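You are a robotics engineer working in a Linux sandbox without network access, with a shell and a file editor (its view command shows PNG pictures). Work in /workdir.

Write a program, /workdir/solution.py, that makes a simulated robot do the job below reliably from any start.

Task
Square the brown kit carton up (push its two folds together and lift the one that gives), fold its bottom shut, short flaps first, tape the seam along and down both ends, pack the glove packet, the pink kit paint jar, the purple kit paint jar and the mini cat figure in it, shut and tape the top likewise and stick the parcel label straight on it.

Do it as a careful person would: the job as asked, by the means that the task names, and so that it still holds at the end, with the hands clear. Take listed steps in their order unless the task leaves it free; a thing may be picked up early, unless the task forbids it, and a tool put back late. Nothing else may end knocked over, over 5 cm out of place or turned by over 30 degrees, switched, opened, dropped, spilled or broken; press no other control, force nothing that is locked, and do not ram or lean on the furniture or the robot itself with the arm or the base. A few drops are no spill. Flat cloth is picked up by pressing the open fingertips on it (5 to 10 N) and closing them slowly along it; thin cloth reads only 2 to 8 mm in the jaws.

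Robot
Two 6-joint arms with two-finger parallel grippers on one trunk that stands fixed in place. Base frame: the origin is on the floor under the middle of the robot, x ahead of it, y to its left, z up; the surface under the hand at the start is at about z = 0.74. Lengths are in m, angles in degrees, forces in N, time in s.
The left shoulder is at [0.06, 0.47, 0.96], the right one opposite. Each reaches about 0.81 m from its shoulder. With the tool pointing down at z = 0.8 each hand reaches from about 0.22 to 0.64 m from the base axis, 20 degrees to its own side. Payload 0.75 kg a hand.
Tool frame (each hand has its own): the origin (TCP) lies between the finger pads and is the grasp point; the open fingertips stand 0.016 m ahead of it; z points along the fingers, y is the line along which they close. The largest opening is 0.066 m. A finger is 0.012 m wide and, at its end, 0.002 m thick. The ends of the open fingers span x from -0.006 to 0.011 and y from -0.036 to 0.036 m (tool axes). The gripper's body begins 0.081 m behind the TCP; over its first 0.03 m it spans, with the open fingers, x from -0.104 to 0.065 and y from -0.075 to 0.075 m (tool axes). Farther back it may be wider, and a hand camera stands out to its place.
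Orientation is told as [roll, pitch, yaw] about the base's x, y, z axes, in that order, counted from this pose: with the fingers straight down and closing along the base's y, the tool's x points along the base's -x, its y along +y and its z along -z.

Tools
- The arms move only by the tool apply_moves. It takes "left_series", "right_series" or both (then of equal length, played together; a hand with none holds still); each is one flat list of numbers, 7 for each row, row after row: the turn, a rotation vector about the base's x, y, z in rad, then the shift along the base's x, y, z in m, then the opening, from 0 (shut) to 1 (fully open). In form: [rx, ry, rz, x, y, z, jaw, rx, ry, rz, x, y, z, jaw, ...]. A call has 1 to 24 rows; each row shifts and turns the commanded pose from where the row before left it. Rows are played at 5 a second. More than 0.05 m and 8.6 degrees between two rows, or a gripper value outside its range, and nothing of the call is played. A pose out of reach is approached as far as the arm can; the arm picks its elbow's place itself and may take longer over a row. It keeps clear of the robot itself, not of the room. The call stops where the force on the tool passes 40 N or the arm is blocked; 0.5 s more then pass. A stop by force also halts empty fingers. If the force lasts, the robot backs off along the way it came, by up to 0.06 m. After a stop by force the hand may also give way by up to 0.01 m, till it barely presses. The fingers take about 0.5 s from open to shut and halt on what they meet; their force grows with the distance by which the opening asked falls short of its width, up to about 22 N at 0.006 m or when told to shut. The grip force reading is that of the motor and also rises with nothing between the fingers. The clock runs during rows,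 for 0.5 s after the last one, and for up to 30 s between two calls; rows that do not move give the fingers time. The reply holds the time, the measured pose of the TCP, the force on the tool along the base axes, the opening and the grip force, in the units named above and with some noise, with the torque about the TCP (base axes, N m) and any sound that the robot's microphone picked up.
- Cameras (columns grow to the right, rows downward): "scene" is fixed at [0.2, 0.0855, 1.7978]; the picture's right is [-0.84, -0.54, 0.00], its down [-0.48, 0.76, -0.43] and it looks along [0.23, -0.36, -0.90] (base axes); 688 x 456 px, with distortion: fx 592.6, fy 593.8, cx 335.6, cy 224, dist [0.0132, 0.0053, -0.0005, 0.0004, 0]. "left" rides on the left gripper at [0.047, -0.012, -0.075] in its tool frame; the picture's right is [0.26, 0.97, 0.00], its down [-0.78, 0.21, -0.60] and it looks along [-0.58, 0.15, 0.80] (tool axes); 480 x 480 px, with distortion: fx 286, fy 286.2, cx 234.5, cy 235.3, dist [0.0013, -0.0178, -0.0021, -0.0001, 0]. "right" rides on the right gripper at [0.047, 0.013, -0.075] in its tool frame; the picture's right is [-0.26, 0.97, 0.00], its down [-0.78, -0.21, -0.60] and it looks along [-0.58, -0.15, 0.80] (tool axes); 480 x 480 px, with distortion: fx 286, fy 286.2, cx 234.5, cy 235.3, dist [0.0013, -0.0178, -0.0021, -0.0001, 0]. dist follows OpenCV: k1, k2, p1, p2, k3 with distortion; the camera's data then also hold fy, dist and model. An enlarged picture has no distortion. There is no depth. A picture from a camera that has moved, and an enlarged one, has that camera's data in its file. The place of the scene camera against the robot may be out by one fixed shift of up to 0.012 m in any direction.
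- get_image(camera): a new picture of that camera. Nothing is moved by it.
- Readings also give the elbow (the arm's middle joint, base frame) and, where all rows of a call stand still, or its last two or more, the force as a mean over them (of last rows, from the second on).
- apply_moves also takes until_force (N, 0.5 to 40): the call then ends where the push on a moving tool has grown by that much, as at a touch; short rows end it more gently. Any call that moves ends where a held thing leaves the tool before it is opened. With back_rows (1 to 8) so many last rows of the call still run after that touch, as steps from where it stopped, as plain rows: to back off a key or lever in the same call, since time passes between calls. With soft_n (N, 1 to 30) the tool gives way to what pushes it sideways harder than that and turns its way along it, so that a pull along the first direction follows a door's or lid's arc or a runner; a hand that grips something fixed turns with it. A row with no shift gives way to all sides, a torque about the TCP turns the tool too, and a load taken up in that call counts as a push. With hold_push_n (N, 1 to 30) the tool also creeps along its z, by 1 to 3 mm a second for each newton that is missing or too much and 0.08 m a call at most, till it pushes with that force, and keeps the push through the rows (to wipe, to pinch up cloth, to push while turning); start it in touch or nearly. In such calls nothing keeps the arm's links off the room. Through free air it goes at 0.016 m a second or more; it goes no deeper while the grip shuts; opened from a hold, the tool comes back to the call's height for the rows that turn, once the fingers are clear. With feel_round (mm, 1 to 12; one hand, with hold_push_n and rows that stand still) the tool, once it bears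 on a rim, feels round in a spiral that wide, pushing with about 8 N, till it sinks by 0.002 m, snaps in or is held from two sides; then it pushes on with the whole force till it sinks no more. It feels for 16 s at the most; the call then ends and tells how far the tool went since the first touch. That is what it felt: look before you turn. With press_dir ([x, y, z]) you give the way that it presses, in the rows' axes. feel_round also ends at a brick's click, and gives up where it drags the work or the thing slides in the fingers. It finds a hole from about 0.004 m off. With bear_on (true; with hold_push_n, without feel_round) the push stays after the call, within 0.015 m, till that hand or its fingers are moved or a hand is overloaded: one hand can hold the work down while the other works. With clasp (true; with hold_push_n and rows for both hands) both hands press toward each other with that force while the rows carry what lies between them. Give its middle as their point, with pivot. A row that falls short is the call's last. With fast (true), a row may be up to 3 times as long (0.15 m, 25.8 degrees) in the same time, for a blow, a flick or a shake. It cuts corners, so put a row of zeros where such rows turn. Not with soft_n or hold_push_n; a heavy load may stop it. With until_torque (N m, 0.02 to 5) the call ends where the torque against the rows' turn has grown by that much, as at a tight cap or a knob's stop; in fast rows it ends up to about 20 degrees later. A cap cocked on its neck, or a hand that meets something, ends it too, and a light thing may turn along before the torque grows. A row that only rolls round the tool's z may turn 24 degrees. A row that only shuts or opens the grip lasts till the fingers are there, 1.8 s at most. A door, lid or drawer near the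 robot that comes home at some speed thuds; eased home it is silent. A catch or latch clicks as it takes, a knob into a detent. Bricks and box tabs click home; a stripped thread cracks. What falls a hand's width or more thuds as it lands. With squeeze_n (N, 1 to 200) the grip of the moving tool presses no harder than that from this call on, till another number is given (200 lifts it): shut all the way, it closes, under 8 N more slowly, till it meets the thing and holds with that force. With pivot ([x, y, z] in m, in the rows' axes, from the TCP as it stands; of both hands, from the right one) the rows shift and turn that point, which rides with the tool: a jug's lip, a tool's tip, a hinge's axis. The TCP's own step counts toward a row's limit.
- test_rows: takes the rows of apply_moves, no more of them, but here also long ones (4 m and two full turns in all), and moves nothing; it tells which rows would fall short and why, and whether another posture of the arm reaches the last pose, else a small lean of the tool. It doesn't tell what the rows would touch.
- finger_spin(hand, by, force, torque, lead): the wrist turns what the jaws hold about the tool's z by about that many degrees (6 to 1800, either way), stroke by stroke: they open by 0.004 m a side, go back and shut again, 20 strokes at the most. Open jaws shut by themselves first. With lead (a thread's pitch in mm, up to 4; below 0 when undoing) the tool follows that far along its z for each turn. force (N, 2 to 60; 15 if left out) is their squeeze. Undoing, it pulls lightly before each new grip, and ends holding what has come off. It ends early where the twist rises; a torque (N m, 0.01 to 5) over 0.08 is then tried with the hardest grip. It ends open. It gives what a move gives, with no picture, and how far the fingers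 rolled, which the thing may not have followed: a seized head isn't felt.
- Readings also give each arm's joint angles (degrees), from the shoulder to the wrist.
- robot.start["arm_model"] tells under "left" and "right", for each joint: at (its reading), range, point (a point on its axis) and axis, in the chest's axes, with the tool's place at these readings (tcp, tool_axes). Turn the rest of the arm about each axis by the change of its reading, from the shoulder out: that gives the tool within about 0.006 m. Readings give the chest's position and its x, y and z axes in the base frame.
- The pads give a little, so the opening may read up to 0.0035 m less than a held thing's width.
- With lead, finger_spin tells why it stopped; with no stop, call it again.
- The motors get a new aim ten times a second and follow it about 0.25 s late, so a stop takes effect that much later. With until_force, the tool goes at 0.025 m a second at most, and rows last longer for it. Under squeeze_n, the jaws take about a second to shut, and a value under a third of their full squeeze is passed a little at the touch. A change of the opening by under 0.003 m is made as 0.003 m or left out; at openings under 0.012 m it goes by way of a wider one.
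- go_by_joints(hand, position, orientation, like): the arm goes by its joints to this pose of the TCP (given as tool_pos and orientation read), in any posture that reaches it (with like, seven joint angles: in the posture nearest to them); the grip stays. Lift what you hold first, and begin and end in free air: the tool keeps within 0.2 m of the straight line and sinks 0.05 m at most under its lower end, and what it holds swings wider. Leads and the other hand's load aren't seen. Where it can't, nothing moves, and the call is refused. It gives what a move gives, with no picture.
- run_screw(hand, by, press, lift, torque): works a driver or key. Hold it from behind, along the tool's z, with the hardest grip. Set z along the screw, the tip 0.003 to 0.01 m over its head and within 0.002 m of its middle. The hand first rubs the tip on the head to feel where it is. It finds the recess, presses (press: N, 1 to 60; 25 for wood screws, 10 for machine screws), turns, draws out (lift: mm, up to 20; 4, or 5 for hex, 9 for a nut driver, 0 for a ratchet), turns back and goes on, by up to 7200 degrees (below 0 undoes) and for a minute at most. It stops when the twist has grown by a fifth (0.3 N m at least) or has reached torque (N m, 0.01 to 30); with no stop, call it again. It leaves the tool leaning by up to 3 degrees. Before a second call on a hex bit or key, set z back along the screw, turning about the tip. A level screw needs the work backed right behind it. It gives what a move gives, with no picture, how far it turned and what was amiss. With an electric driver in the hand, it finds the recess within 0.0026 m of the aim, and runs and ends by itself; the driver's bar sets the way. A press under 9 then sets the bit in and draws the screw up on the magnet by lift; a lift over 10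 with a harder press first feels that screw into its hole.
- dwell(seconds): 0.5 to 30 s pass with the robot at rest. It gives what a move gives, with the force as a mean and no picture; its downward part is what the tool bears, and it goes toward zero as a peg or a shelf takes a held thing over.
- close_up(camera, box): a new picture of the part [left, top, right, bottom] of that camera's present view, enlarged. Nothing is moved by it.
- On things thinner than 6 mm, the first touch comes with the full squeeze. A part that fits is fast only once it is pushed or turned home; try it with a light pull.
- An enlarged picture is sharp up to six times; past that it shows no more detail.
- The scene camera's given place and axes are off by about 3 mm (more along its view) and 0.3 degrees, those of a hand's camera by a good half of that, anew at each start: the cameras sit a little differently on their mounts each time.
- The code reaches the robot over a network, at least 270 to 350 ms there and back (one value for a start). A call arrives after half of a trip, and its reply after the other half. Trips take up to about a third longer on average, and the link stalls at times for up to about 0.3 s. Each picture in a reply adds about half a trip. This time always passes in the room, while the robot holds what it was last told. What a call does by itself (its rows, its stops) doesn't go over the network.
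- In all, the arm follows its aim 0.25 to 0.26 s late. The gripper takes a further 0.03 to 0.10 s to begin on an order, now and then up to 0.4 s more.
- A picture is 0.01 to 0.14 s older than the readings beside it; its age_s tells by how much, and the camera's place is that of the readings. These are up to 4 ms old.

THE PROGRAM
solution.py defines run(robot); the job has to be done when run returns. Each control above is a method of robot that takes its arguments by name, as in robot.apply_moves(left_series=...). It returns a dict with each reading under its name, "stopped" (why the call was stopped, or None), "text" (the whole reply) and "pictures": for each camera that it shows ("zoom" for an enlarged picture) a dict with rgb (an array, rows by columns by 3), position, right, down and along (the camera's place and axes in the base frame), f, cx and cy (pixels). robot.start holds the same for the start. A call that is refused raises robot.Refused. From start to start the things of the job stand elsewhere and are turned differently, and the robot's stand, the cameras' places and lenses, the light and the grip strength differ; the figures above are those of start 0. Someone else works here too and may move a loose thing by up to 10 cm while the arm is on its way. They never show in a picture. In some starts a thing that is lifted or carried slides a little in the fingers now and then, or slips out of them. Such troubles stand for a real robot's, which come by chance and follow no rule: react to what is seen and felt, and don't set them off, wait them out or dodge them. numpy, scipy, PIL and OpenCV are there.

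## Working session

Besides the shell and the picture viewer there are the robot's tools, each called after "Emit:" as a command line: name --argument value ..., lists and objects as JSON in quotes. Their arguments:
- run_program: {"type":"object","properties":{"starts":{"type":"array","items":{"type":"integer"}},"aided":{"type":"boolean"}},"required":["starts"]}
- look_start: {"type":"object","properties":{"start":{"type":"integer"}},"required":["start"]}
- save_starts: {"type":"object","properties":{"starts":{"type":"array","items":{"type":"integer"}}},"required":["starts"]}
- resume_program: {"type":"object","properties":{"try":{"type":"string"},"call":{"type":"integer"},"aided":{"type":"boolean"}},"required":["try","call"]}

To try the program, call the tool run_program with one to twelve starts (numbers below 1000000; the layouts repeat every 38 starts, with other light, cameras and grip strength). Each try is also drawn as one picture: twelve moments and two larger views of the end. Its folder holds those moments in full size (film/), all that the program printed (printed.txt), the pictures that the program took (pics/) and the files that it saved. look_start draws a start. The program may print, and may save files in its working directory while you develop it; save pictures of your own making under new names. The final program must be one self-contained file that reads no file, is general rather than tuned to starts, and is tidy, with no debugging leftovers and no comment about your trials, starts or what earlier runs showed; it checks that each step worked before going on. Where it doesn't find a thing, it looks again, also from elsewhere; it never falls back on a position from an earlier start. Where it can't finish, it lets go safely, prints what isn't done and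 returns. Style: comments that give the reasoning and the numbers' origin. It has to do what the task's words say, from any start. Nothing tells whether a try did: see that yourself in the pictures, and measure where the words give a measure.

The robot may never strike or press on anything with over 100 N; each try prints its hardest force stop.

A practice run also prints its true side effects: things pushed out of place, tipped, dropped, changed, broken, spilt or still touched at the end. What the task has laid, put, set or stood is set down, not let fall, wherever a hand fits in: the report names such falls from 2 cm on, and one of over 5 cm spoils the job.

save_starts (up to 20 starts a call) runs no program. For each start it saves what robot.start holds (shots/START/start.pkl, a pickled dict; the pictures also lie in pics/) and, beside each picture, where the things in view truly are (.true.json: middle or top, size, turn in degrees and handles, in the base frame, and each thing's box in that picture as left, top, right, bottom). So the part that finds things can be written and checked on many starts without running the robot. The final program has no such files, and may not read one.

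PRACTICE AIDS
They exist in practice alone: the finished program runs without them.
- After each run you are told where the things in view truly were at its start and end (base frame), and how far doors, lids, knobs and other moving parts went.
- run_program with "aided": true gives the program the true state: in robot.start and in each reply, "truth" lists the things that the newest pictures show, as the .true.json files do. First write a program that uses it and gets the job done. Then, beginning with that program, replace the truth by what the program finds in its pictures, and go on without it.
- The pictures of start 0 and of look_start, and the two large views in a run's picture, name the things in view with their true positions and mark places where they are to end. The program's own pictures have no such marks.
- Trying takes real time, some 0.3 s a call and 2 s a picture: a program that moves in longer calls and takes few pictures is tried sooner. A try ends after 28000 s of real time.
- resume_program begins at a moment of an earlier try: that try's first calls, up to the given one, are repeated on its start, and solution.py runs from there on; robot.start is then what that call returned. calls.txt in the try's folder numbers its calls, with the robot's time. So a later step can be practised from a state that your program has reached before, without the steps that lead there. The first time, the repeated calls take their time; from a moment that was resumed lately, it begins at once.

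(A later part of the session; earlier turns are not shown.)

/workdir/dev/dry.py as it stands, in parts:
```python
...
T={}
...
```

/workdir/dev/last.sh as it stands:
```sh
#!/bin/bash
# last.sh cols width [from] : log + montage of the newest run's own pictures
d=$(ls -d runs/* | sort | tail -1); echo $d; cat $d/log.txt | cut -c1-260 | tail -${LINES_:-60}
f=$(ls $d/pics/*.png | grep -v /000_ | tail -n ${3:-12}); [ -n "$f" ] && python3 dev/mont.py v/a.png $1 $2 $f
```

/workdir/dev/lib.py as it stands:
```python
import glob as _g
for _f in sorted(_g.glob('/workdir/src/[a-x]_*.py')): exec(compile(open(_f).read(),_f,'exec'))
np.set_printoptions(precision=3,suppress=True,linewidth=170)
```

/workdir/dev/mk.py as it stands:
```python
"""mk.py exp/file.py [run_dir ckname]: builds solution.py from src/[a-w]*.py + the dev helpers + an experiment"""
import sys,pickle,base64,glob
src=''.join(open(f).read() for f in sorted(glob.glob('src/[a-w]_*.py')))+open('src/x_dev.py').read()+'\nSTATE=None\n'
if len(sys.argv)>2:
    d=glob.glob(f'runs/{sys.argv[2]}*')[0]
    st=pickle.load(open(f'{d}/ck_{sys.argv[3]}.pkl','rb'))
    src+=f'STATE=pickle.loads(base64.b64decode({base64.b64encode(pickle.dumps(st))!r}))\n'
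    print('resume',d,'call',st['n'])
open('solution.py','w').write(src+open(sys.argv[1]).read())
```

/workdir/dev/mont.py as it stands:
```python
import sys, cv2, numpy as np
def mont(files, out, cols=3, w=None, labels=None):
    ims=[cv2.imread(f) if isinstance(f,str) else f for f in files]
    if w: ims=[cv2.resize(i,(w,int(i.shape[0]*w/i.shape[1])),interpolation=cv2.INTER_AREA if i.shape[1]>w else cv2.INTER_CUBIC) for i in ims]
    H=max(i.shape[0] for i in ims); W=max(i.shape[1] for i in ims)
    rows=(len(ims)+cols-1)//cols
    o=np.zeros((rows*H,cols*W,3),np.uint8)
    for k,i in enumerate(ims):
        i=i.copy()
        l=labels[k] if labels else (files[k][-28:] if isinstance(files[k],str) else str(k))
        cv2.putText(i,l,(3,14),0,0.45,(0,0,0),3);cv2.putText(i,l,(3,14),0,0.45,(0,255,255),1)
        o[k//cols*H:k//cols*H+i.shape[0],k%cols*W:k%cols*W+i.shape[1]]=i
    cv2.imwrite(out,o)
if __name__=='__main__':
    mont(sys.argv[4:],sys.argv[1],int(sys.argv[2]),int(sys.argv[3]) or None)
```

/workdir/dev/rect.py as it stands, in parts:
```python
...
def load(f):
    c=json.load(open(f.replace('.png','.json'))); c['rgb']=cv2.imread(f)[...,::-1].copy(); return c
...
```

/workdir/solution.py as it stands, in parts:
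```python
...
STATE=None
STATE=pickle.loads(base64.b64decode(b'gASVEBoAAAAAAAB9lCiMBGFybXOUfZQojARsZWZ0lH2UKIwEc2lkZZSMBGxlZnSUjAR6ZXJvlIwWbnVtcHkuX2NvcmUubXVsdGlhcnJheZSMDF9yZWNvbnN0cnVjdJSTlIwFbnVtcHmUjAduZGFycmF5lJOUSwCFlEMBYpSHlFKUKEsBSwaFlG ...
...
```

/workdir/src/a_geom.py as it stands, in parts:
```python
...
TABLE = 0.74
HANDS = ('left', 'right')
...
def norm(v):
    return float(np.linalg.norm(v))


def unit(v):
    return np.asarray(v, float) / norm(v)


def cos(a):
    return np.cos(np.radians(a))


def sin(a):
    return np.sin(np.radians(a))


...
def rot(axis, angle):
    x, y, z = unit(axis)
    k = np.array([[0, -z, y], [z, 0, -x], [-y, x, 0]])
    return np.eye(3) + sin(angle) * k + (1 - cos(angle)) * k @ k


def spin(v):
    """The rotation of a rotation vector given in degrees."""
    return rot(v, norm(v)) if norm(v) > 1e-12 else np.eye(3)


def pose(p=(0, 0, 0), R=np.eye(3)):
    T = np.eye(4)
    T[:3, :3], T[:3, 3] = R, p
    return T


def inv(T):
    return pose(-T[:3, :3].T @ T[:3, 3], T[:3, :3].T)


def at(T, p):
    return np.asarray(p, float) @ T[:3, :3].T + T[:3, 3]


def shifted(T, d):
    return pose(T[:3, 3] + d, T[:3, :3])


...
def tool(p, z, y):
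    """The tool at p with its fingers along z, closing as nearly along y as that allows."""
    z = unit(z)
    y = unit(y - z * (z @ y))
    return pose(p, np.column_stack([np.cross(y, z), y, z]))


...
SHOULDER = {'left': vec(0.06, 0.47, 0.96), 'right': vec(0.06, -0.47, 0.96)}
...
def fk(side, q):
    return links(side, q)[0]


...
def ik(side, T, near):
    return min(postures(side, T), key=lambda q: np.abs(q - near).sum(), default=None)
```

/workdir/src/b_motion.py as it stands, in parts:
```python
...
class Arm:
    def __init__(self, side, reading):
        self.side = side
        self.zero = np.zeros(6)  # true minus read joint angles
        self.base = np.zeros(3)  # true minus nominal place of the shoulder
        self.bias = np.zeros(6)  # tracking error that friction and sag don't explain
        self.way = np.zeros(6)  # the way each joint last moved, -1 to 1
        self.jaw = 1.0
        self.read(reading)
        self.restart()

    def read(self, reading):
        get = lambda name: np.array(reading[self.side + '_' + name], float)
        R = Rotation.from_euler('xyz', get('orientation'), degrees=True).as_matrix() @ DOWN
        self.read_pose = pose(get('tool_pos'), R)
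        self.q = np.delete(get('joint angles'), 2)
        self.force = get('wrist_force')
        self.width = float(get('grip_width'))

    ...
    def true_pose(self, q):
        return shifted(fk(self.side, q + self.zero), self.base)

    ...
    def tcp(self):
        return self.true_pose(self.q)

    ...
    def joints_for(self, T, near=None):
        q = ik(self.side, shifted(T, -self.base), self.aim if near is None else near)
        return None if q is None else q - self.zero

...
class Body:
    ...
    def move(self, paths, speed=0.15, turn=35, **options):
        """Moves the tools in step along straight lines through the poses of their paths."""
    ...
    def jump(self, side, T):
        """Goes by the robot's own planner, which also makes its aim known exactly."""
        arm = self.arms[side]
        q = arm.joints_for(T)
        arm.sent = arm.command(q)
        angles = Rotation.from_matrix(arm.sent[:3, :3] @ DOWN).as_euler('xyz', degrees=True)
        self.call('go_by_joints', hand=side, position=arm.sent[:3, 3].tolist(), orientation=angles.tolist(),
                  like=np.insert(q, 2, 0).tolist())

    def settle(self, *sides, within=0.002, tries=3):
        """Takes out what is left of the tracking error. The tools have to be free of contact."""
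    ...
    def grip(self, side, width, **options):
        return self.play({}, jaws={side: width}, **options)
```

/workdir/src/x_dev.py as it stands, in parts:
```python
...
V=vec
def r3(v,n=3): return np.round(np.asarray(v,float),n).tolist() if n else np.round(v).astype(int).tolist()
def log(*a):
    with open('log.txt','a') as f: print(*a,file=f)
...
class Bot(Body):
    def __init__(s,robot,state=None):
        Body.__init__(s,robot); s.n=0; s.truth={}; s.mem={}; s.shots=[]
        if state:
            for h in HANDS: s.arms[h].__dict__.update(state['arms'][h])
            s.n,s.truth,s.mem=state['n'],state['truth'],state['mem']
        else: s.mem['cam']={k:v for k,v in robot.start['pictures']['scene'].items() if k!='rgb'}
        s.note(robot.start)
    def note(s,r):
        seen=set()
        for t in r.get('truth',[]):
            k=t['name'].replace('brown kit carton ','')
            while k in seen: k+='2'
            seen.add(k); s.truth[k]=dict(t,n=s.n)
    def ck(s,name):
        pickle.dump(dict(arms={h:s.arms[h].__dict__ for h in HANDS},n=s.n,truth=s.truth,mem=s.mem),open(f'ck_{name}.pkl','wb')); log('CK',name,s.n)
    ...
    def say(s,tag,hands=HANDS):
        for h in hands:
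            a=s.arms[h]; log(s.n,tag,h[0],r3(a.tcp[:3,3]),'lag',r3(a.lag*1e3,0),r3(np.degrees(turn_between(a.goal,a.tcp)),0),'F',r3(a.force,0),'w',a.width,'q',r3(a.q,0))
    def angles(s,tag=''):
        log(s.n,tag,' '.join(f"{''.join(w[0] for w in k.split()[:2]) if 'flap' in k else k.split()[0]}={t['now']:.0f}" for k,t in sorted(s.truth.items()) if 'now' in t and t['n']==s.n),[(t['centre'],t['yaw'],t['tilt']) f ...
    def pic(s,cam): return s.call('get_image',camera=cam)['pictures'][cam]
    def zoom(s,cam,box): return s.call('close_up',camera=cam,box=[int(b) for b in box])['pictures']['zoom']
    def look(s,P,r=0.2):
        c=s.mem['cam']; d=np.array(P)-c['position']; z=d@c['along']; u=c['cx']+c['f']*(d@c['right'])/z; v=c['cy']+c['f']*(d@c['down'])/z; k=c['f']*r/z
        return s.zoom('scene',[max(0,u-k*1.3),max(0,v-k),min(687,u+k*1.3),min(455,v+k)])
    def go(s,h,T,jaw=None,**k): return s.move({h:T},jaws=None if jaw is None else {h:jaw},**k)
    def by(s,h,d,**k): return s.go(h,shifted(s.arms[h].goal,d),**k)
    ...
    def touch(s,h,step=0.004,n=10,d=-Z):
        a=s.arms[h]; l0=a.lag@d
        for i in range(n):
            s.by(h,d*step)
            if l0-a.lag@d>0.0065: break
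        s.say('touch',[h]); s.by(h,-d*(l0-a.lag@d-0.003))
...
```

View /workdir/v/a.png

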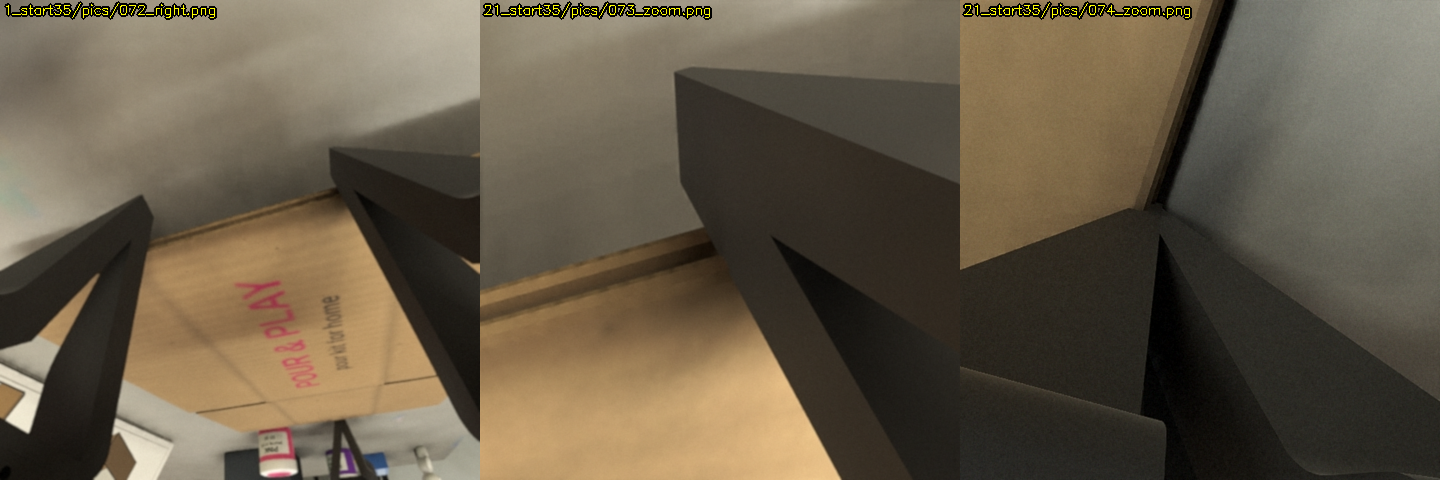

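```bash
cd /workdir
python3 - <<'E'
s=open('src/b_motion.py').read()
s=s.replace("self.base = np.zeros(3)  # true minus nominal place of the shoulder","self.base = np.eye(4)  # takes the shoulder from its nominal place to its true one")
s=s.replace("return shifted(fk(self.side, q + self.zero), self.base)","return self.base @ fk(self.side, q + self.zero)")
s=s.replace("ik(self.side, shifted(T, -self.base),","ik(self.side, inv(self.base) @ T,")
open('src/b_motion.py','w').write(s)
s=open('src/x_dev.py').read()
s=s.replace("for h in HANDS: s.arms[h].__dict__.update(state['arms'][h])","""for h in HANDS:
                s.arms[h].__dict__.update(state['arms'][h])
                if s.arms[h].base.shape!=(4,4): s.arms[h].base=np.eye(4)""")
open('src/x_dev.py','w').write(s)
E
cat > src/c_vision.py <<'E'
# ---------------------------------------------------------------- cameras


def nudge(p, about=np.zeros(3)):
    """A small correction: a shift p[:3] in mm and a turn p[3:] in degrees about a point."""
    R = spin(p[3:])
    return pose(p[:3] / 1000 + about - R @ about, R)


def camera_pose(picture):
    axes = np.column_stack([picture[name] for name in ('right', 'down', 'along')])
    return pose(picture['position'], Rotation.from_matrix(axes).as_matrix())


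class View:
    """A picture freed of distortion, with the camera's pose as the robot gave it."""

    def __init__(self, picture):
        f = picture['f']
        self.K = np.array([[f, 0, picture['cx']], [0, picture.get('fy', f), picture['cy']], [0, 0, 1]])
        rgb = np.asarray(picture['rgb'], np.float32)
        if picture.get('dist') is not None:
            rgb = cv2.undistort(rgb, self.K, np.array(picture['dist'], float))
        self.rgb = rgb
        self.given = self.T = camera_pose(picture)
        self.side = None  # the hand that carries the camera
        self.free = np.ones(rgb.shape[:2], np.float32)  # 0 where the robot hides the room

    def pixels(self, points, T=None):
        local = at(inv(self.T if T is None else T), points)
        return (local[..., :2] / np.maximum(local[..., 2:], 0.005)) * np.diag(self.K)[:2] + self.K[:2, 2]

    def rays(self, pixels):
        xy = (np.asarray(pixels, float) - self.K[:2, 2]) / np.diag(self.K)[:2]
        return np.concatenate([xy, np.ones(xy.shape[:-1] + (1,))], -1) @ self.T[:3, :3].T

    def on_level(self, pixels, z):
        rays = self.rays(pixels)
        return self.T[:3, 3] + rays * ((z - self.T[2, 3]) / rays[..., 2:])

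    def hide(self, points, margin=6):
        """Marks the convex hull of these points as hidden."""
        hull = cv2.convexHull(np.clip(self.pixels(points), -3000, 3000).astype(np.int32))
        cv2.fillConvexPoly(self.free, hull, 0)
        cv2.polylines(self.free, [hull], True, 0, 2 * margin)


def sample(image, pixels):
    """The image's values at pixels given as a table; 0 beyond its border."""
    pixels = np.asarray(pixels, np.float32)
    return cv2.remap(image, pixels[..., 0], pixels[..., 1], cv2.INTER_LINEAR)


def finger_points(width):
    """The corners of each finger in the tool's frame: a thin triangle, 12 mm wide at its end."""
    return [np.array([[x, sign * (width / 2 + y), z] for z, xs, ys in ((0.016, (-0.006, 0.008), (0, 0.003)),
                                                                       (-0.06, (-0.024, 0.024), (0, 0.022)))
                      for x in xs for y in ys]) for sign in (-1, 1)]


def edge_points(edges, step=0.008):
    """Points along edges (from, to), each with a second point that gives the edge's direction."""
    rows = []
    for a, b in edges:
        a, b = np.asarray(a, float), np.asarray(b, float)
        count = max(2, int(norm(b - a) / step))
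        rows += [(p, p + 0.002 * unit(b - a)) for p in a + np.outer((np.arange(count) + 0.5) / count, b - a)]
    return np.array(rows)


def find_steps(view, image, points, reach, least):
    """Looks across each edge, within reach pixels, for where the image falls most steeply.

    Seen from the camera, an edge runs with its bright side on the left. Gives which points had
    such a step, the pixels where it lies and the edges' normals in the picture."""
    here, ahead = view.pixels(points[:, 0]), view.pixels(points[:, 1])
    along = (ahead - here) / np.maximum(np.linalg.norm(ahead - here, axis=1, keepdims=True), 1e-9)
    normal = np.column_stack([-along[:, 1], along[:, 0]])
    offsets = np.arange(-reach - 2, reach + 2.1, 0.5)
    line = here[:, None] + offsets[None, :, None] * normal[:, None]
    profile = np.mean([sample(image, line + k * along[:, None]) for k in (-1.5, 0, 1.5)], 0)
    profile = ndimage.gaussian_filter1d(profile, 1.5, axis=1)
    free = ndimage.minimum_filter1d(sample(view.free, line), 9, axis=1)[:, 3:-3] > 0.99
    fall = np.where(free, profile[:, :-6] - profile[:, 6:], 0)
    best = np.argmax(fall[:, 1:-1] * (1 - 0.3 * (offsets[4:-4] / reach) ** 2), axis=1) + 1
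    a, b, c = (fall[np.arange(len(best)), best + k] for k in (-1, 0, 1))
    found = (b > least) & (b >= a) & (b >= c) & (a > 0) & (c > 0) & free[:, free.shape[1] // 2]
    offset = offsets[3:-3][best] + 0.25 * (a - c) / np.minimum(a - 2 * b + c, -1e-9)
    return found, here + offset[:, None] * normal, normal


E
cat > dev/cal1.py <<'E'
exec(open('/workdir/dev/lib.py').read())
import glob,time,sys
run=sys.argv[1]; start=int(run.split('start')[1])
st=pickle.load(open(f'shots/{start}/start.pkl','rb'))
arms={h:Arm(h,st) for h in HANDS}
mount={h:inv(arms[h].read_pose)@camera_pose(st['pictures'][h]) for h in HANDS}
S=[pickle.load(open(f,'rb')) for f in sorted(glob.glob(f'{run}/shot_*.pkl'))]
views=[]
for s in S[1:]:
    v=View(s['pic'])
    if s['cam'] in HANDS:
        h=v.side=s['cam']; T=v.given@inv(mount[h]); v.q=ik(h,T,s['q'][h])
        for f in finger_points(s['w'][h]): v.hide(at(T,f))
    v.im=v.rgb[...,0]-v.rgb[...,2]; views.append(v)
def edges(d):
    E=[]; zl=lambda e:0.007+e*0.035; zb=0.0122
    for sg in (-1,1):
        a,b_,g=0.123+d[0]/1e3,0.127+d[1]/1e3,0.004+d[2]/1e3
        L=[(0.15-g,0.055,zl(.146)),(0.15-g,a,zl(.146)),(g,a,zl(0)),(g,0.055,zl(0))]
        B=[(0.37-g,0.057,zb),(0.37-g,b_,zb),(0.15+g,b_,zb),(0.15+g,0.057,zb)]
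        for P in (L,B):
            P=[V(x,sg*y,z) for x,y,z in P][::sg]; E+=list(zip(P,P[1:]))
    return E
N0=edge_points(edges(np.zeros(3))); dN=[]
def pts(d):
    out=[]
    for (a,b),(a0,b0) in zip(edges(d),edges(np.zeros(3))):
        n=max(2,int(norm(b0-a0)/0.008)); out+=list(a+np.outer((np.arange(n)+.5)/n,b-a))
    return np.array(out)
sig=np.r_[30,30,10, 8,8,8,.3,.3,.3, np.tile(np.r_[.5,.3,.3,1.5,.5,1, 3,3,3,.15,.15,.15, 1.5,1.5,2,.2,.2,.2],2), 2,2,2]
O=V(0.474,0.005,TABLE)
def cam(v,p):
    if v.side is None: return nudge(p[3:9],v.given[:3,3])@v.given
    k=9+18*HANDS.index(v.side); return nudge(p[k+6:k+12],SHOULDER[v.side])@fk(v.side,v.q+p[k:k+6])@mount[v.side]@nudge(p[k+12:k+18])
def cart(p): return pose(O+V(p[0],p[1],0)/1e3,rot(Z,-90+p[2]))
p=np.zeros(len(sig)); t0=time.time()
for reach in (30,20,8,4,3):
    M=[]
    for v in views:
        v.T=cam(v,p); P=pts(p[-3:]); PP=at(cart(p),np.stack([P,P+N0[:,1]-N0[:,0]],1)); M.append(find_steps(v,v.im,PP,reach,12))
    def res(p,split=False):
        P=at(cart(p),pts(p[-3:])); r=[((v.pixels(P[m[0]],cam(v,p))-m[1][m[0]])*m[2][m[0]]).sum(1) for v,m in zip(views,M)]
        if split: return r
        r=np.concatenate(r); c=reach/5; return np.r_[np.sign(r)*c*np.sqrt(np.log1p((r/c)**2))/2,p/sig]
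    p=least_squares(res,p,x_scale=sig,max_nfev=8).x
    print(reach,[(len(r),round(float(np.median(np.abs(r))),2)) for r in res(p,1)],round(time.time()-t0,1))
print('carton',p[:3],'dims',p[-3:],'\nscene',p[3:9])
for i,h in enumerate(HANDS): print(h,p[9+18*i:15+18*i],p[15+18*i:21+18*i],p[21+18*i:27+18*i])
def tp(h,q,p): k=9+18*HANDS.index(h); return nudge(p[k+6:k+12],SHOULDER[h])@fk(h,q+p[k:k+6])
for h,q in (('left',V(37,52,72,44,42,-83)),('left',V(40,54,66,27,47,24)),('right',V(3,34,105,25,43,-106)),('right',V(8,34,104,8,42,-88))): print(h,(at(tp(h,q,p),[0,0,.016])-at(fk(h,q),[0,0,.016]))*1e3)
ims=[]
for v,m in zip(views,M):
    im=np.clip(v.rgb[...,::-1]*(0.5+0.5*v.free[...,None])+(1-v.free[...,None])*V(60,0,0),0,255).astype(np.uint8).copy()
    for a,b_ in edges(p[-3:]): cv2.line(im,*[tuple((v.pixels(at(cart(p),x))*16).astype(int).tolist()) for x in (a,b_)],(0,255,0),1,cv2.LINE_AA,4)
    for x in m[1][m[0]]: cv2.circle(im,tuple(x.round().astype(int).tolist()),1,(0,0,255),-1)
    ims.append(cv2.resize(im,(480,480)))
cv2.imwrite('v/a.png',np.vstack([np.hstack(ims[0:3]),np.hstack([ims[4],ims[5],ims[8]])]))
pickle.dump({h:dict(zero=p[9+18*i:15+18*i],base=nudge(np.r_[p[15+18*i:21+18*i]],SHOULDER[h]),off=p[:3]) for i,h in enumerate(HANDS)},open(f'dev/cal{start}.pkl','wb'))
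E
python3 dev/cal1.py runs/015_start35
```

```text
30 [(143, 0.39), (114, 0.3), (108, 0.38), (111, 0.55), (127, 0.32), (108, 0.52), (79, 0.44), (110, 0.67), (98, 0.36), (85, 0.7), (81, 0.45)] 0.7
20 [(149, 0.43), (138, 0.21), (115, 0.29), (124, 0.34), (145, 0.31), (120, 0.37), (117, 0.35), (126, 0.34), (106, 0.26), (96, 0.31), (106, 0.37)] 1.3
8 [(148, 0.34), (137, 0.17), (111, 0.17), (121, 0.28), (142, 0.26), (119, 0.34), (117, 0.29), (124, 0.25), (106, 0.16), (98, 0.29), (108, 0.26)] 2.0
4 [(128, 0.14), (128, 0.15), (99, 0.13), (103, 0.21), (129, 0.24), (110, 0.32), (113, 0.24), (104, 0.17), (106, 0.11), (94, 0.21), (96, 0.13)] 2.7
3 [(128, 0.14), (124, 0.1), (101, 0.14), (104, 0.22), (116, 0.24), (104, 0.28), (98, 0.25), (104, 0.13), (99, 0.13), (86, 0.15), (93, 0.1)] 3.4
carton [0.609 7.263 0.384] dims [-0.024 -0.488 -0.7  ] 
scene [-2.444 -0.55   5.864 -0.016  0.009  0.286]
left [ 0.1    0.248  0.141 -3.064  1.737  2.783] [ 0.157 -1.194  0.724  0.033  0.017 -0.009] [ 0.525 -0.891  0.998  0.197  0.224  0.018]
right [-0.654 -0.047 -0.159  3.732 -0.749  2.995] [ 0.181  1.198  1.216  0.029  0.013 -0.059] [-0.43  -0.245  0.648 -0.014  0.057  0.2  ]
left [-7.517  6.46  -7.804]
left [-4.525  8.976 -7.134]
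right [8.114 3.998 4.684]
right [5.294 5.626 3.155]
```

View /workdir/v/a.png

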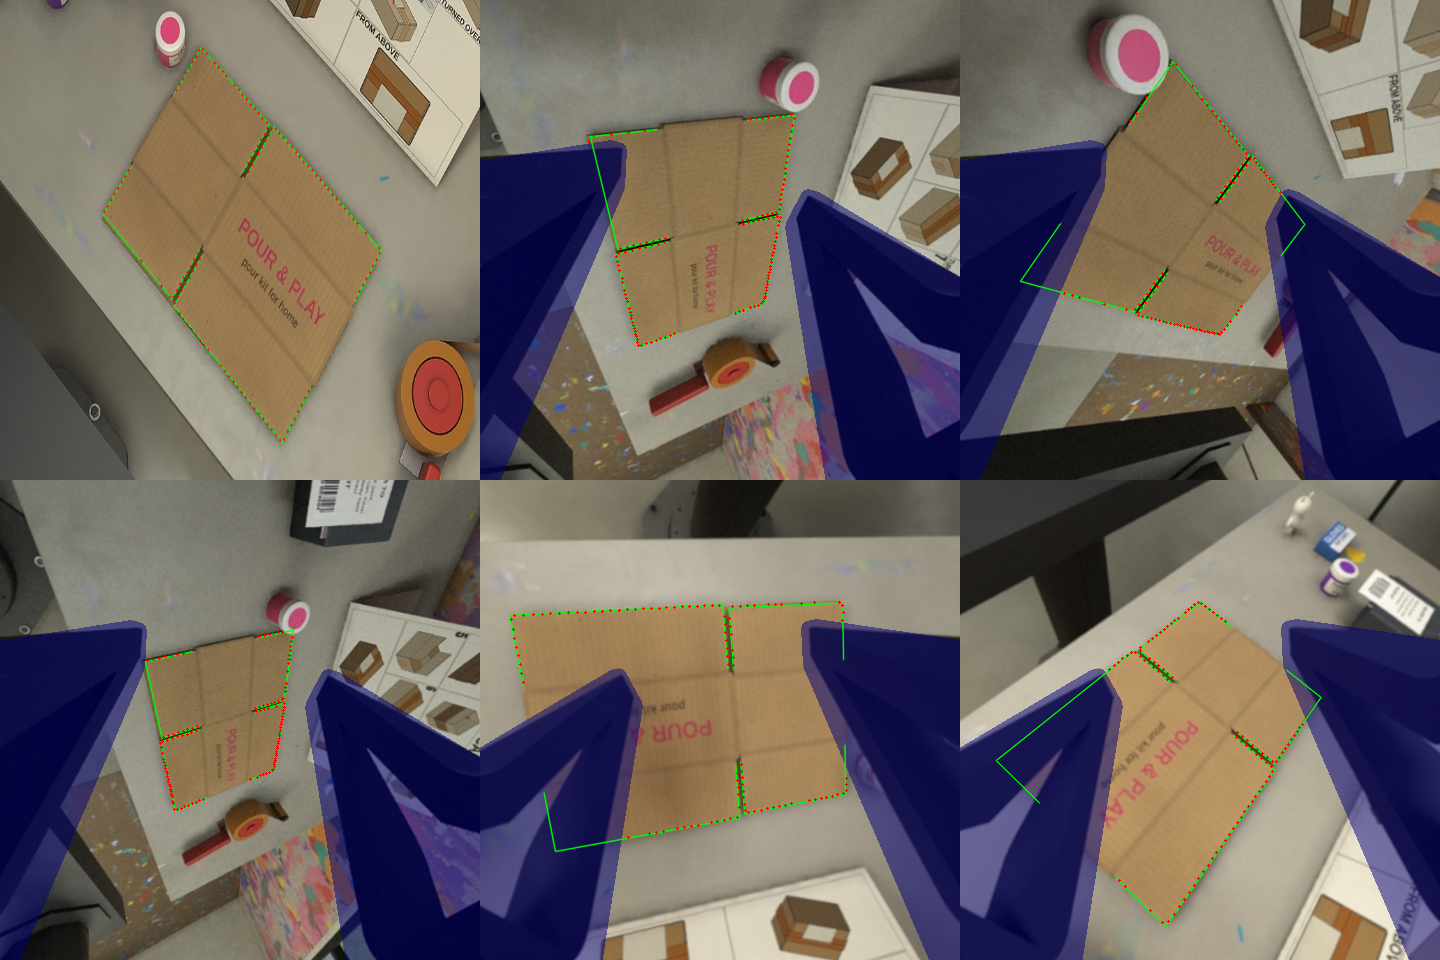

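```bash
cd /workdir && sed -i 's/np.r_\[.5,.3,.3,1.5,.5,1, 3,3,3/np.r_[.7,.4,.4,2.5,1.5,2.5, 3,3,3/; s/base=nudge(np.r_\[p\[15+18\*i:21+18\*i\]\],SHOULDER\[h\]),off=p\[:3\])/base=cart(0*p)@inv(cart(p))@nudge(np.r_[p[15+18*i:21+18*i]],SHOULDER[h]))/' dev/cal1.py && python3 dev/cal1.py runs/015_start35 | tail -8 && python3 - <<'E'
exec(open('/workdir/dev/lib.py').read())
st=pickle.load(open('shots/35/start.pkl','rb')); a=Arm('right',st); M=inv(a.read_pose)@camera_pose(st['pictures']['right'])
s=pickle.load(open('runs/021_start35/shot_056.pkl','rb')); v=View(s['pic']); v.T=M
for px,y in (((330,148),.033),((331,176),.033),((480,458),.033),((480,205),.033),((142,196),-.033),((153,214),-.033),((110,440),-.033),((0,335),-.033)):
    r=v.rays(px); print(px,(M[:3,3]+r*(y-M[1,3])/r[1])*1e3)
E
python3 - <<'E'
s=open('/workdir/dev/mk.py').read()
s=s.replace("open('solution.py','w')","""import os
src+='CAL=pickle.loads(base64.b64decode(%r))\\n'%base64.b64encode(open('dev/cal35.pkl','rb').read())
open('solution.py','w')""")
open('/workdir/dev/mk.py','w').write(s)
s=open('/workdir/src/x_dev.py').read()
s=s.replace("    def note(","""    def usecal(s):
        for h in HANDS: s.arms[h].__dict__.update(CAL[h])
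    def note(""")
open('/workdir/src/x_dev.py','w').write(s)
E
```

```text
carton [-0.252  7.821  0.314] dims [-0.078 -0.527 -0.674] 
scene [-3.032 -0.039  5.702  0.001  0.034  0.231]
left [ 0.18   0.295  0.001 -3.001  1.96   2.868] [ 0.713 -0.499  0.012  0.061 -0.023 -0.008] [ 0.687 -0.667  0.311  0.121  0.161  0.084]
right [-0.524 -0.04  -0.081  3.732 -0.88   3.343] [-0.284  0.426  1.62   0.031  0.01  -0.024] [ 0.095 -0.171  0.845 -0.004  0.141  0.129]
left [-7.721  6.281 -8.124]
left [-4.721  8.987 -7.561]
right [7.261 4.262 4.739]
right [4.475 5.969 3.251]
(330, 148) [ 9.066 33.    12.557]
(331, 176) [-1.221 33.    13.767]
(480, 458) [ -9.399  33.    -61.277]
(480, 205) [ 25.653  33.    -49.185]
(142, 196) [  6.729 -33.     16.942]
(153, 214) [ -2.064 -33.     18.202]
(110, 440) [-17.146 -33.    -51.186]
(0, 335) [ 18.543 -33.    -48.315]
```

```bash
cd /workdir && sed 's/sig=np.r_\[30,30,10,/sig=np.r_[.3,.3,.1,/; s/^pickle.dump.*//' dev/cal1.py > /tmp/c2.py && python3 /tmp/c2.py runs/015_start35 | tail -9; echo; sed 's/ 3,3,3,.15,.15,.15,/ .1,.1,.1,.01,.01,.01,/; s/^pickle.dump.*//' dev/cal1.py > /tmp/c2.py && python3 /tmp/c2.py runs/015_start35 | tail -9; python3 - <<'E'
import pickle
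s=pickle.load(open('/workdir/runs/015_start35/shot_005.pkl','rb')); print({k:v for k,v in s['pic'].items() if k!='rgb'})
st=pickle.load(open('/workdir/shots/35/start.pkl','rb')); print({k:v for k,v in st.items() if 'chest' in k}); print({k:v for k,v in st['pictures']['left'].items() if k!='rgb'})
E
```

```text
3 [(131, 0.15), (125, 0.11), (105, 0.1), (107, 0.2), (117, 0.14), (104, 0.32), (102, 0.24), (102, 0.14), (101, 0.16), (82, 0.19), (96, 0.07)] 4.1
carton [0.012 0.084 0.016] dims [-0.229 -0.479 -0.684] 
scene [-4.125 -3.955  6.675 -0.106  0.059 -0.004]
left [ 0.472  0.314 -0.111 -2.991  1.921  2.867] [ 2.392 -4.59  -0.212  0.06  -0.022 -0.022] [ 0.749 -0.553  1.381  0.18   0.161  0.083]
right [-0.976 -0.028 -0.119  3.711 -0.784  3.17 ] [-3.006 -3.297  1.499  0.01   0.023 -0.045] [-0.381 -0.294  0.405 -0.029  0.118  0.12 ]
left [-7.73  -0.4   -7.904]
left [-4.747  2.261 -7.344]
right [ 5.077 -2.932  4.544]
right [ 2.253 -1.286  3.038]

3 [(120, 0.15), (131, 0.14), (106, 0.1), (106, 0.17), (120, 0.17), (105, 0.37), (105, 0.25), (105, 0.16), (95, 0.17), (86, 0.14), (92, 0.1)] 4.1
carton [-0.592  8.148  0.344] dims [-0.1  -0.49 -0.68] 
scene [-3.223  0.244  5.698 -0.003  0.033  0.253]
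left [ 0.164  0.332 -0.004 -3.019  1.92   2.863] [ 0.001 -0.002 -0.     0.    -0.    -0.   ] [ 0.704 -0.66   0.513  0.147  0.163  0.085]
right [-0.429 -0.226 -0.083  3.738 -0.788  3.432] [-0.001  0.001  0.008  0.    -0.    -0.   ] [ 0.1   -0.048  0.672  0.008  0.171  0.153]
left [-8.265  6.803 -8.204]
left [-5.271  9.469 -7.624]
right [7.79  4.758 4.576]
right [5.005 6.418 3.058]
{'position': array([0.3489, 0.1003, 1.0595]), 'right': array([ 0.9304, -0.0046,  0.3663]), 'down': array([-0.2415, -0.7597,  0.6038]), 'along': array([ 0.2755, -0.6502, -0.708 ]), 'f': 286.0, 'cx': 234.5, 'cy': 235.3, 'fy': 286.2, 'dist': array([ 0.0013, -0.0178, -0.0021, -0.0001,  0.    ]), 'model': 'radial', 'age_s': 0.043}
{'chest position': [0.0001, -0.0, 0.96], 'chest axes': [[1.0, -0.0002, 0.0], [0.0002, 1.0, 0.0], [0.0, 0.0, 1.0]]}
{'position': array([0.3121, 0.2026, 1.112 ]), 'right': array([-0.2545,  0.967 ,  0.0122]), 'down': array([0.7815, 0.1983, 0.5916]), 'along': array([ 0.5696,  0.1601, -0.8062]), 'f': 286.0, 'cx': 234.5, 'cy': 235.3, 'fy': 286.2, 'dist': array([ 0.0013, -0.0178, -0.0021, -0.0001,  0.    ]), 'model': 'radial', 'age_s': 0.04}
```

```bash
cd /workdir && cat > exp/e12.py <<'E'
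def run(robot):
    b=Bot(robot,STATE); b.usecal()
    yaw=-90; e=rot(Z,yaw)@X; t=np.cross(Z,e); O=V(0.474,-0.105,TABLE)-0.11*e; C=O+0.185*e
    def P(a,z,c=0): return O+a*e+z*Z+c*t
    def W(tag): b.say(tag,['right']); log('    ',r3(b.left.force,0),[(k[:4],t['now'],t['centre']) for k,t in b.truth.items() if 'wall' in k and t['n']==b.n][:2])
    def hand(tip,sg,tilt,y,c):
        z=-Z*cos(tilt)+sg*e*sin(tilt); T=tool(tip,z,y)
        return shifted(T,-T[:3,:3]@V(*c))
    L=hand(P(-0.012,0.0),1,42,-e,(0.003,0.002,0.016)); R=hand(P(0.385,0.0),-1,27,-t,(0.008,0,0.016))
    b.jump('left',shifted(L,0.1*Z)); b.jump('right',shifted(R,0.1*Z)); b.grip('left',0)
    b.move({'left':shifted(L,0.012*Z),'right':shifted(R,0.012*Z)}); b.settle(*HANDS); b.say('settled')
    for h in HANDS: b.touch(h)
    b.say('down'); zt=b.right.tcp[2,3]; log('table',zt-R[2,3],b.left.tcp[2,3]-L[2,3])
    b.by('right',Z*0.015); G=b.right.goal; G[2,3]=zt+0.0045; b.go('right',G); b.settle('right',within=0.0008,tries=5); b.say('hover',['right']); b.ck('down')
    b.move({'left':shifted(b.left.goal,e*0.012),'right':shifted(b.right.goal,-e*0.012)},speed=0.03); b.say('push')
    b.move({'left':shifted(b.left.goal,e*0.008),'right':shifted(b.right.goal,-e*0.008)},speed=0.03); b.say('push')
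    b.pic('right'); b.zoom('right',[280,130,400,250])
    b.by('right',Z*0.02); W('up'); b.ck('up')
    for i in range(6):
        ok=b.move({'left':shifted(b.left.goal,e*0.002),'right':shifted(b.right.goal,-e*0.005)},speed=0.03); W('more')
        if not ok or b.truth['left wall']['now']>5: break
    b.look(C)
E
python3 dev/mk.py exp/e12.py 015 cal && python3 dev/dry.py 35
```

```text
resume runs/015_start35 call 25
dry ok 40 calls 39 rows 0 bad
```

Emit:
resume_program --try "runs/015_start35" --call 25 --aided true

```text
start 35: the program ran to its end; ended at 98 s after 37 calls; force stops 0; side effects: kit carton is still touched; picture: runs/022_start35/film.png
truly, at the start (base frame, m): brown kit carton middle [0.474, -0.105, 0.742], turned -90.0 degrees; glove packet middle [0.44, 0.348, 0.753], turned 91.0 degrees; brown kit carton inside top [0.429, -0.105, 0.818], turned -90.0 degrees; kit paint jar middle [0.566, 0.042, 0.765], turned 7.0 degrees; kit paint jar middle [0.497, 0.235, 0.765], turned 35.0 degrees; mini cat figure middle [0.352, 0.304, 0.778], turned -99.0 degrees; parcel label middle [0.594, 0.195, 0.815], turned -90.0 degrees; brown kit carton left bottom flap middle [0.389, -0.07, 0.748], turned to 0.0 degrees (shut 90.0, open 0.0); brown kit carton front bottom flap middle [0.385, -0.105, 0.742], turned to 0.0 degrees (shut 90.0, open 0.0); label feeder middle [0.62, 0.195, 0.777], turned -90.0 degrees; brown kit carton back bottom flap middle [0.385, -0.255, 0.751], turned to 0.0 degrees (shut 90.0, open 0.0); brown kit carton left wall middle [0.474, -0.07, 0.748], turned to 2.0 degrees (shut 90.0, open 0.0); brown kit carton back wall middle [0.474, -0.255, 0.751], turned to 178.0 degrees (shut 90.0, open 0.0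); brown kit carton left top flap middle [0.559, -0.07, 0.748], turned to 0.0 degrees (shut 90.0, open 0.0)
truly, at the end (base frame, m): brown kit carton middle [0.477, -0.123, 0.742], turned -90.0 degrees; glove packet middle [0.44, 0.348, 0.753], turned 91.0 degrees; brown kit carton inside top [0.433, -0.123, 0.818], turned -90.0 degrees; kit paint jar middle [0.566, 0.042, 0.765], turned 7.0 degrees; kit paint jar middle [0.497, 0.235, 0.765], turned 35.0 degrees; mini cat figure middle [0.352, 0.304, 0.778], turned -99.0 degrees; parcel label middle [0.594, 0.195, 0.815], turned -90.0 degrees; brown kit carton right wall middle [0.477, -0.308, 0.744], turned to 2.0 degrees (shut 90.0, open 0.0); brown kit carton back wall middle [0.477, -0.273, 0.751], turned to 178.0 degrees (shut 90.0, open 0.0); brown kit carton left wall middle [0.477, -0.088, 0.748], turned to 2.0 degrees (shut 90.0, open 0.0); brown kit carton back top flap middle [0.566, -0.273, 0.751], turned to 0.0 degrees (shut 90.0, open 0.0); brown kit carton back bottom flap middle [0.388, -0.273, 0.751], turned to 0.0 degrees (shut 90.0, open 0.0); brown kit carton left top flap middle [0.562, -0.088, 0.748], turned to 0.0 degrees (shut 90.0, open 0.0); brown kit carton left bottom flap middle [0.392, -0.088, 0.748], turned to 0.0 degrees (shut 90.0, open 0.0); brown kit carton front top flap middle [0.566, -0.124, 0.742], turned to 0.0 degrees (shut 90.0, open 0.0); brown kit carton front bottom flap middle [0.388, -0.123, 0.742], turned to 0.0 degrees (shut 90.0, open 0.0)
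truly, parts that move: brown kit carton left bottom flap turns from 90 (shut) to 0 (open) degrees: 0 at the start, 0 to 0 on the way, 0 at the end; brown kit carton front bottom flap turns from 90 (shut) to 0 (open) degrees: 0 at the start, 0 to 0 on the way, 0 at the end; brown kit carton back bottom flap turns from 90 (shut) to 0 (open) degrees: 0 at the start, 0 to 0 on the way, 0 at the end; brown kit carton left wall turns from 90 (shut) to 0 (open) degrees: 2 at the start, 2 to 2 on the way, 2 at the end; brown kit carton back wall turns from 90 (shut) to 0 (open) degrees: 178 at the start, 178 to 178 on the way, 178 at the end; brown kit carton left top flap turns from 90 (shut) to 0 (open) degrees: 0 at the start, 0 to 0 on the way, 0 at the end; brown kit carton front top flap turns from 90 (shut) to 0 (open) degrees: 0 at the start, 0 to 0 on the way, 0 at the end; brown kit carton back top flap turns from 90 (shut) to 0 (open) degrees: 0 at the start, 0 to 0 on the way, 0 at the end
```

```bash
cd /workdir && dev/last.sh 3 480 3
```

```text
runs/022_start35
32 settled l [0.478, 0.027, 0.764] lag [1, 1, -1] [0, 0, 0] F [1, -2, 2] w 0.0 q [36, 52, 75, 61, 38, -8]
32 settled r [0.471, -0.379, 0.767] lag [-3, 2, -3] [0, 0, 0] F [5, 0, -6] w 0.0659 q [2, 35, 105, 34, 48, -121]
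37 touch l [0.482, 0.026, 0.752] lag [5, -1, 7] [-1, 0, 0] F [-12, 10, 12] w 0.0 q [36, 54, 74, 62, 37, -10]
42 touch r [0.474, -0.378, 0.76] lag [0, 2, 6] [0, 0, 0] F [-16, -3, 18] w 0.0659 q [2, 36, 104, 35, 47, -122]
43 down l [0.481, 0.028, 0.753] lag [4, 1, 3] [0, 0, 0] F [6, -2, -2] w 0.0 q [36, 54, 74, 61, 37, -10]
43 down r [0.474, -0.378, 0.76] lag [0, 3, 2] [0, 0, 0] F [-1, 1, -3] w 0.0659 q [2, 36, 104, 35, 47, -122]
table 0.0018935811316302953 -0.0005786688398377038
50 hover r [0.474, -0.379, 0.764] lag [0, 1, 0] [0, 0, 0] F [6, 0, -6] w 0.0659 q [2, 35, 104, 34, 48, -121]
CK down 50
51 push l [0.483, 0.019, 0.752] lag [6, 5, 2] [0, 0, 0] F [-10, 13, 8] w 0.0 q [36, 55, 72, 60, 38, -7]
51 push r [0.474, -0.372, 0.764] lag [0, -4, 0] [0, 0, -1] F [2, -5, -4] w 0.0659 q [3, 35, 104, 35, 47, -119]
52 push l [0.488, 0.017, 0.753] lag [11, 10, 3] [0, -1, 1] F [-11, 18, 10] w 0.0 q [36, 56, 70, 59, 38, -6]
52 push r [0.477, -0.373, 0.764] lag [3, -13, 0] [-1, 0, -1] F [-1, -12, -3] w 0.0659 q [3, 35, 104, 34, 46, -119]
55 up r [0.474, -0.361, 0.783] lag [0, -1, -1] [0, 0, 0] F [6, 0, -5] w 0.0659 q [4, 33, 104, 34, 49, -117]
     [-10, 10, 8] [('left', 2.0, [0.479, -0.076, 0.748]), ('back', 178.0, [0.476, -0.261, 0.751])]
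CK up 55
56 more r [0.473, -0.356, 0.783] lag [-1, -1, -1] [0, 0, 0] F [3, 0, -4] w 0.0659 q [5, 33, 104, 34, 49, -116]
     [-11, 12, 9] [('left', 2.0, [0.479, -0.078, 0.748]), ('back', 178.0, [0.476, -0.263, 0.751])]
57 more r [0.475, -0.35, 0.786] lag [1, 0, 1] [0, 0, 0] F [-1, 0, -2] w 0.0659 q [6, 33, 104, 34, 48, -116]
     [-10, 10, 8] [('left', 2.0, [0.478, -0.079, 0.748]), ('back', 178.0, [0.476, -0.264, 0.751])]
58 more r [0.476, -0.344, 0.786] lag [2, 1, 2] [0, 0, 0] F [-2, -1, -1] w 0.0659 q [6, 33, 104, 34, 48, -115]
     [-10, 11, 6] [('left', 2.0, [0.478, -0.082, 0.748]), ('back', 178.0, [0.476, -0.267, 0.751])]
59 more r [0.477, -0.34, 0.787] lag [3, 0, 3] [0, 0, -1] F [-4, 0, 1] w 0.0659 q [7, 33, 104, 35, 48, -115]
     [-8, 11, 6] [('left', 2.0, [0.478, -0.083, 0.748]), ('back', 178.0, [0.477, -0.268, 0.751])]
60 more r [0.479, -0.335, 0.787] lag [5, 0, 3] [0, -1, -1] F [-8, -1, 3] w 0.0659 q [8, 33, 103, 35, 48, -114]
     [-11, 12, 7] [('left', 2.0, [0.478, -0.086, 0.748]), ('back', 178.0, [0.477, -0.271, 0.751])]
61 more r [0.478, -0.33, 0.787] lag [4, 0, 3] [0, -1, 0] F [-3, -1, 3] w 0.0659 q [8, 33, 103, 35, 47, -113]
     [-10, 12, 8] [('left', 2.0, [0.477, -0.088, 0.748]), ('back', 178.0, [0.477, -0.273, 0.751])]
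```

View /workdir/v/a.png

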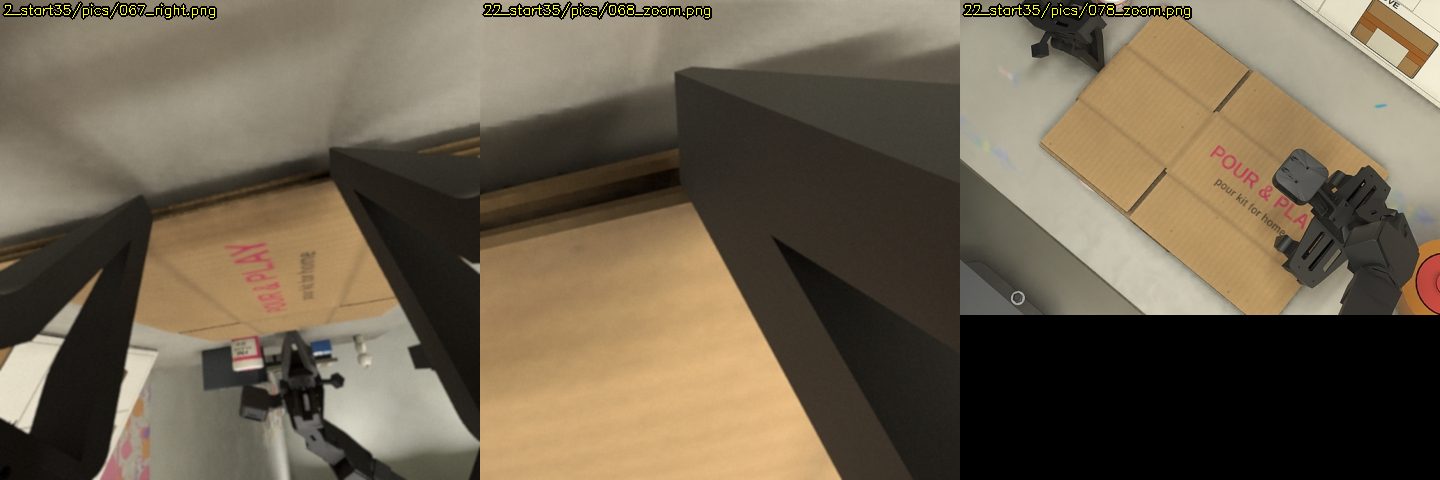

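```bash
cd /workdir && cat > exp/e13.py <<'E'
def run(robot):
    b=Bot(robot,STATE); b.usecal()
    yaw=-90; e=rot(Z,yaw)@X; t=np.cross(Z,e); O=V(0.474,-0.105,TABLE)-0.11*e; C=O+0.185*e
    def P(a,z,c=0): return O+a*e+z*Z+c*t
    def W(tag): b.say(tag,['right']); log('    ',r3(b.left.force,0),r3(b.left.lag*1e3,0)); b.angles()
    def hand(tip,d,tilt,y,c):
        z=-Z*cos(tilt)+d*sin(tilt); T=tool(tip,z,y)
        return shifted(T,-T[:3,:3]@V(*c))
    d=rot(Z,-62)@X
    L=hand(P(0.195,0.012,-0.121),d,48,np.cross(Z,d),(0.008,0,0.016)); R=hand(P(0.385,0.0),-e,17,-t,(0.008,0,0.016))
    b.jump('left',shifted(L,0.06*Z)); b.jump('right',shifted(R,0.1*Z)); b.grip('left',0)
    b.move({'left':shifted(L,0.012*Z),'right':shifted(R,0.012*Z)}); b.settle(*HANDS); b.say('settled')
    b.touch('right'); b.by('left',-Z*0.03,speed=0.03); W('pin'); b.look(C); b.ck('pin')
    b.by('right',-e*0.014,speed=0.03); W('push')
    R0=b.right.goal
    for a in (3,6,10,15):
        ok=b.go('right',shifted(R0,0.15*(e*(cos(a)-1)+Z*sin(a))),speed=0.05); W(f'a{a}'); b.ck(f'a{a}')
    b.look(C); b.pic('left')
E
python3 dev/mk.py exp/e13.py 015 cal && python3 dev/dry.py 35
```

```text
resume runs/015_start35 call 25
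dry ok 24 calls 29 rows 0 bad
```

Emit:
resume_program --try "runs/015_start35" --call 25 --aided true

```text
start 35: the program ran to its end; ended at 83 s after 22 calls; force stops 0; side effects: kit carton back bottom is still touched; picture: runs/023_start35/film.png
truly, at the start (base frame, m): brown kit carton middle [0.474, -0.105, 0.742], turned -90.0 degrees; glove packet middle [0.44, 0.348, 0.753], turned 91.0 degrees; brown kit carton inside top [0.429, -0.105, 0.818], turned -90.0 degrees; kit paint jar middle [0.566, 0.042, 0.765], turned 7.0 degrees; kit paint jar middle [0.497, 0.235, 0.765], turned 35.0 degrees; mini cat figure middle [0.352, 0.304, 0.778], turned -99.0 degrees; parcel label middle [0.594, 0.195, 0.815], turned -90.0 degrees; brown kit carton left bottom flap middle [0.389, -0.07, 0.748], turned to 0.0 degrees (shut 90.0, open 0.0); brown kit carton front bottom flap middle [0.385, -0.105, 0.742], turned to 0.0 degrees (shut 90.0, open 0.0); label feeder middle [0.62, 0.195, 0.777], turned -90.0 degrees; brown kit carton back bottom flap middle [0.385, -0.255, 0.751], turned to 0.0 degrees (shut 90.0, open 0.0); brown kit carton left wall middle [0.474, -0.07, 0.748], turned to 2.0 degrees (shut 90.0, open 0.0); brown kit carton back wall middle [0.474, -0.255, 0.751], turned to 178.0 degrees (shut 90.0, open 0.0); brown kit carton left top flap middle [0.559, -0.07, 0.748], turned to 0.0 degrees (shut 90.0, open 0.0)
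truly, at the end (base frame, m): brown kit carton middle [0.467, -0.095, 0.742], turned -87.0 degrees; glove packet middle [0.44, 0.348, 0.753], turned 91.0 degrees; brown kit carton inside top [0.422, -0.097, 0.819], turned -87.0 degrees; kit paint jar middle [0.566, 0.042, 0.765], turned 7.0 degrees; kit paint jar middle [0.497, 0.235, 0.765], turned 35.0 degrees; mini cat figure middle [0.352, 0.304, 0.778], turned -99.0 degrees; parcel label middle [0.594, 0.195, 0.815], turned -90.0 degrees; brown kit carton back bottom flap middle [0.385, -0.249, 0.751], turned to 0.7 degrees (shut 90.0, open 0.0); brown kit carton right wall middle [0.476, -0.28, 0.744], turned to 2.0 degrees (shut 90.0, open 0.0); brown kit carton front bottom flap middle [0.378, -0.099, 0.742], turned to 0.1 degrees (shut 90.0, open 0.0); brown kit carton right bottom flap middle [0.391, -0.284, 0.744], turned to -0.2 degrees (shut 90.0, open 0.0); brown kit carton back wall middle [0.474, -0.245, 0.751], turned to 178.0 degrees (shut 90.0, open 0.0); brown kit carton right top flap middle [0.561, -0.276, 0.744], turned to -0.0 degrees (shut 90.0, open 0.0); brown kit carton left bottom flap middle [0.38, -0.064, 0.748], turned to 0.0 degrees (shut 90.0, open 0.0); brown kit carton back top flap middle [0.563, -0.24, 0.751], turned to 0.0 degrees (shut 90.0, open 0.0); red tape gun middle [0.488, -0.526, 0.769], turned 10.0 degrees
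truly, parts that move: brown kit carton left bottom flap turns from 90 (shut) to 0 (open) degrees: 0 at the start, 0 to 0 on the way, 0 at the end; brown kit carton front bottom flap turns from 90 (shut) to 0 (open) degrees: 0 at the start, 0 to 0.1 on the way, 0.1 at the end; brown kit carton back bottom flap turns from 90 (shut) to 0 (open) degrees: 0 at the start, 0 to 0.8 on the way, 0.7 at the end; brown kit carton left wall turns from 90 (shut) to 0 (open) degrees: 2 at the start, 2 to 2 on the way, 2 at the end; brown kit carton back wall turns from 90 (shut) to 0 (open) degrees: 178 at the start, 178 to 178 on the way, 178 at the end; brown kit carton left top flap turns from 90 (shut) to 0 (open) degrees: 0 at the start, 0 to 0 on the way, 0 at the end; brown kit carton right bottom flap turns from 90 (shut) to 0 (open) degrees: -0 at the start, -0.3 to -0 on the way, -0.2 at the end; brown kit carton right wall turns from 90 (shut) to 0 (open) degrees: 2 at the start, 2 to 2 on the way, 2 at the end
```

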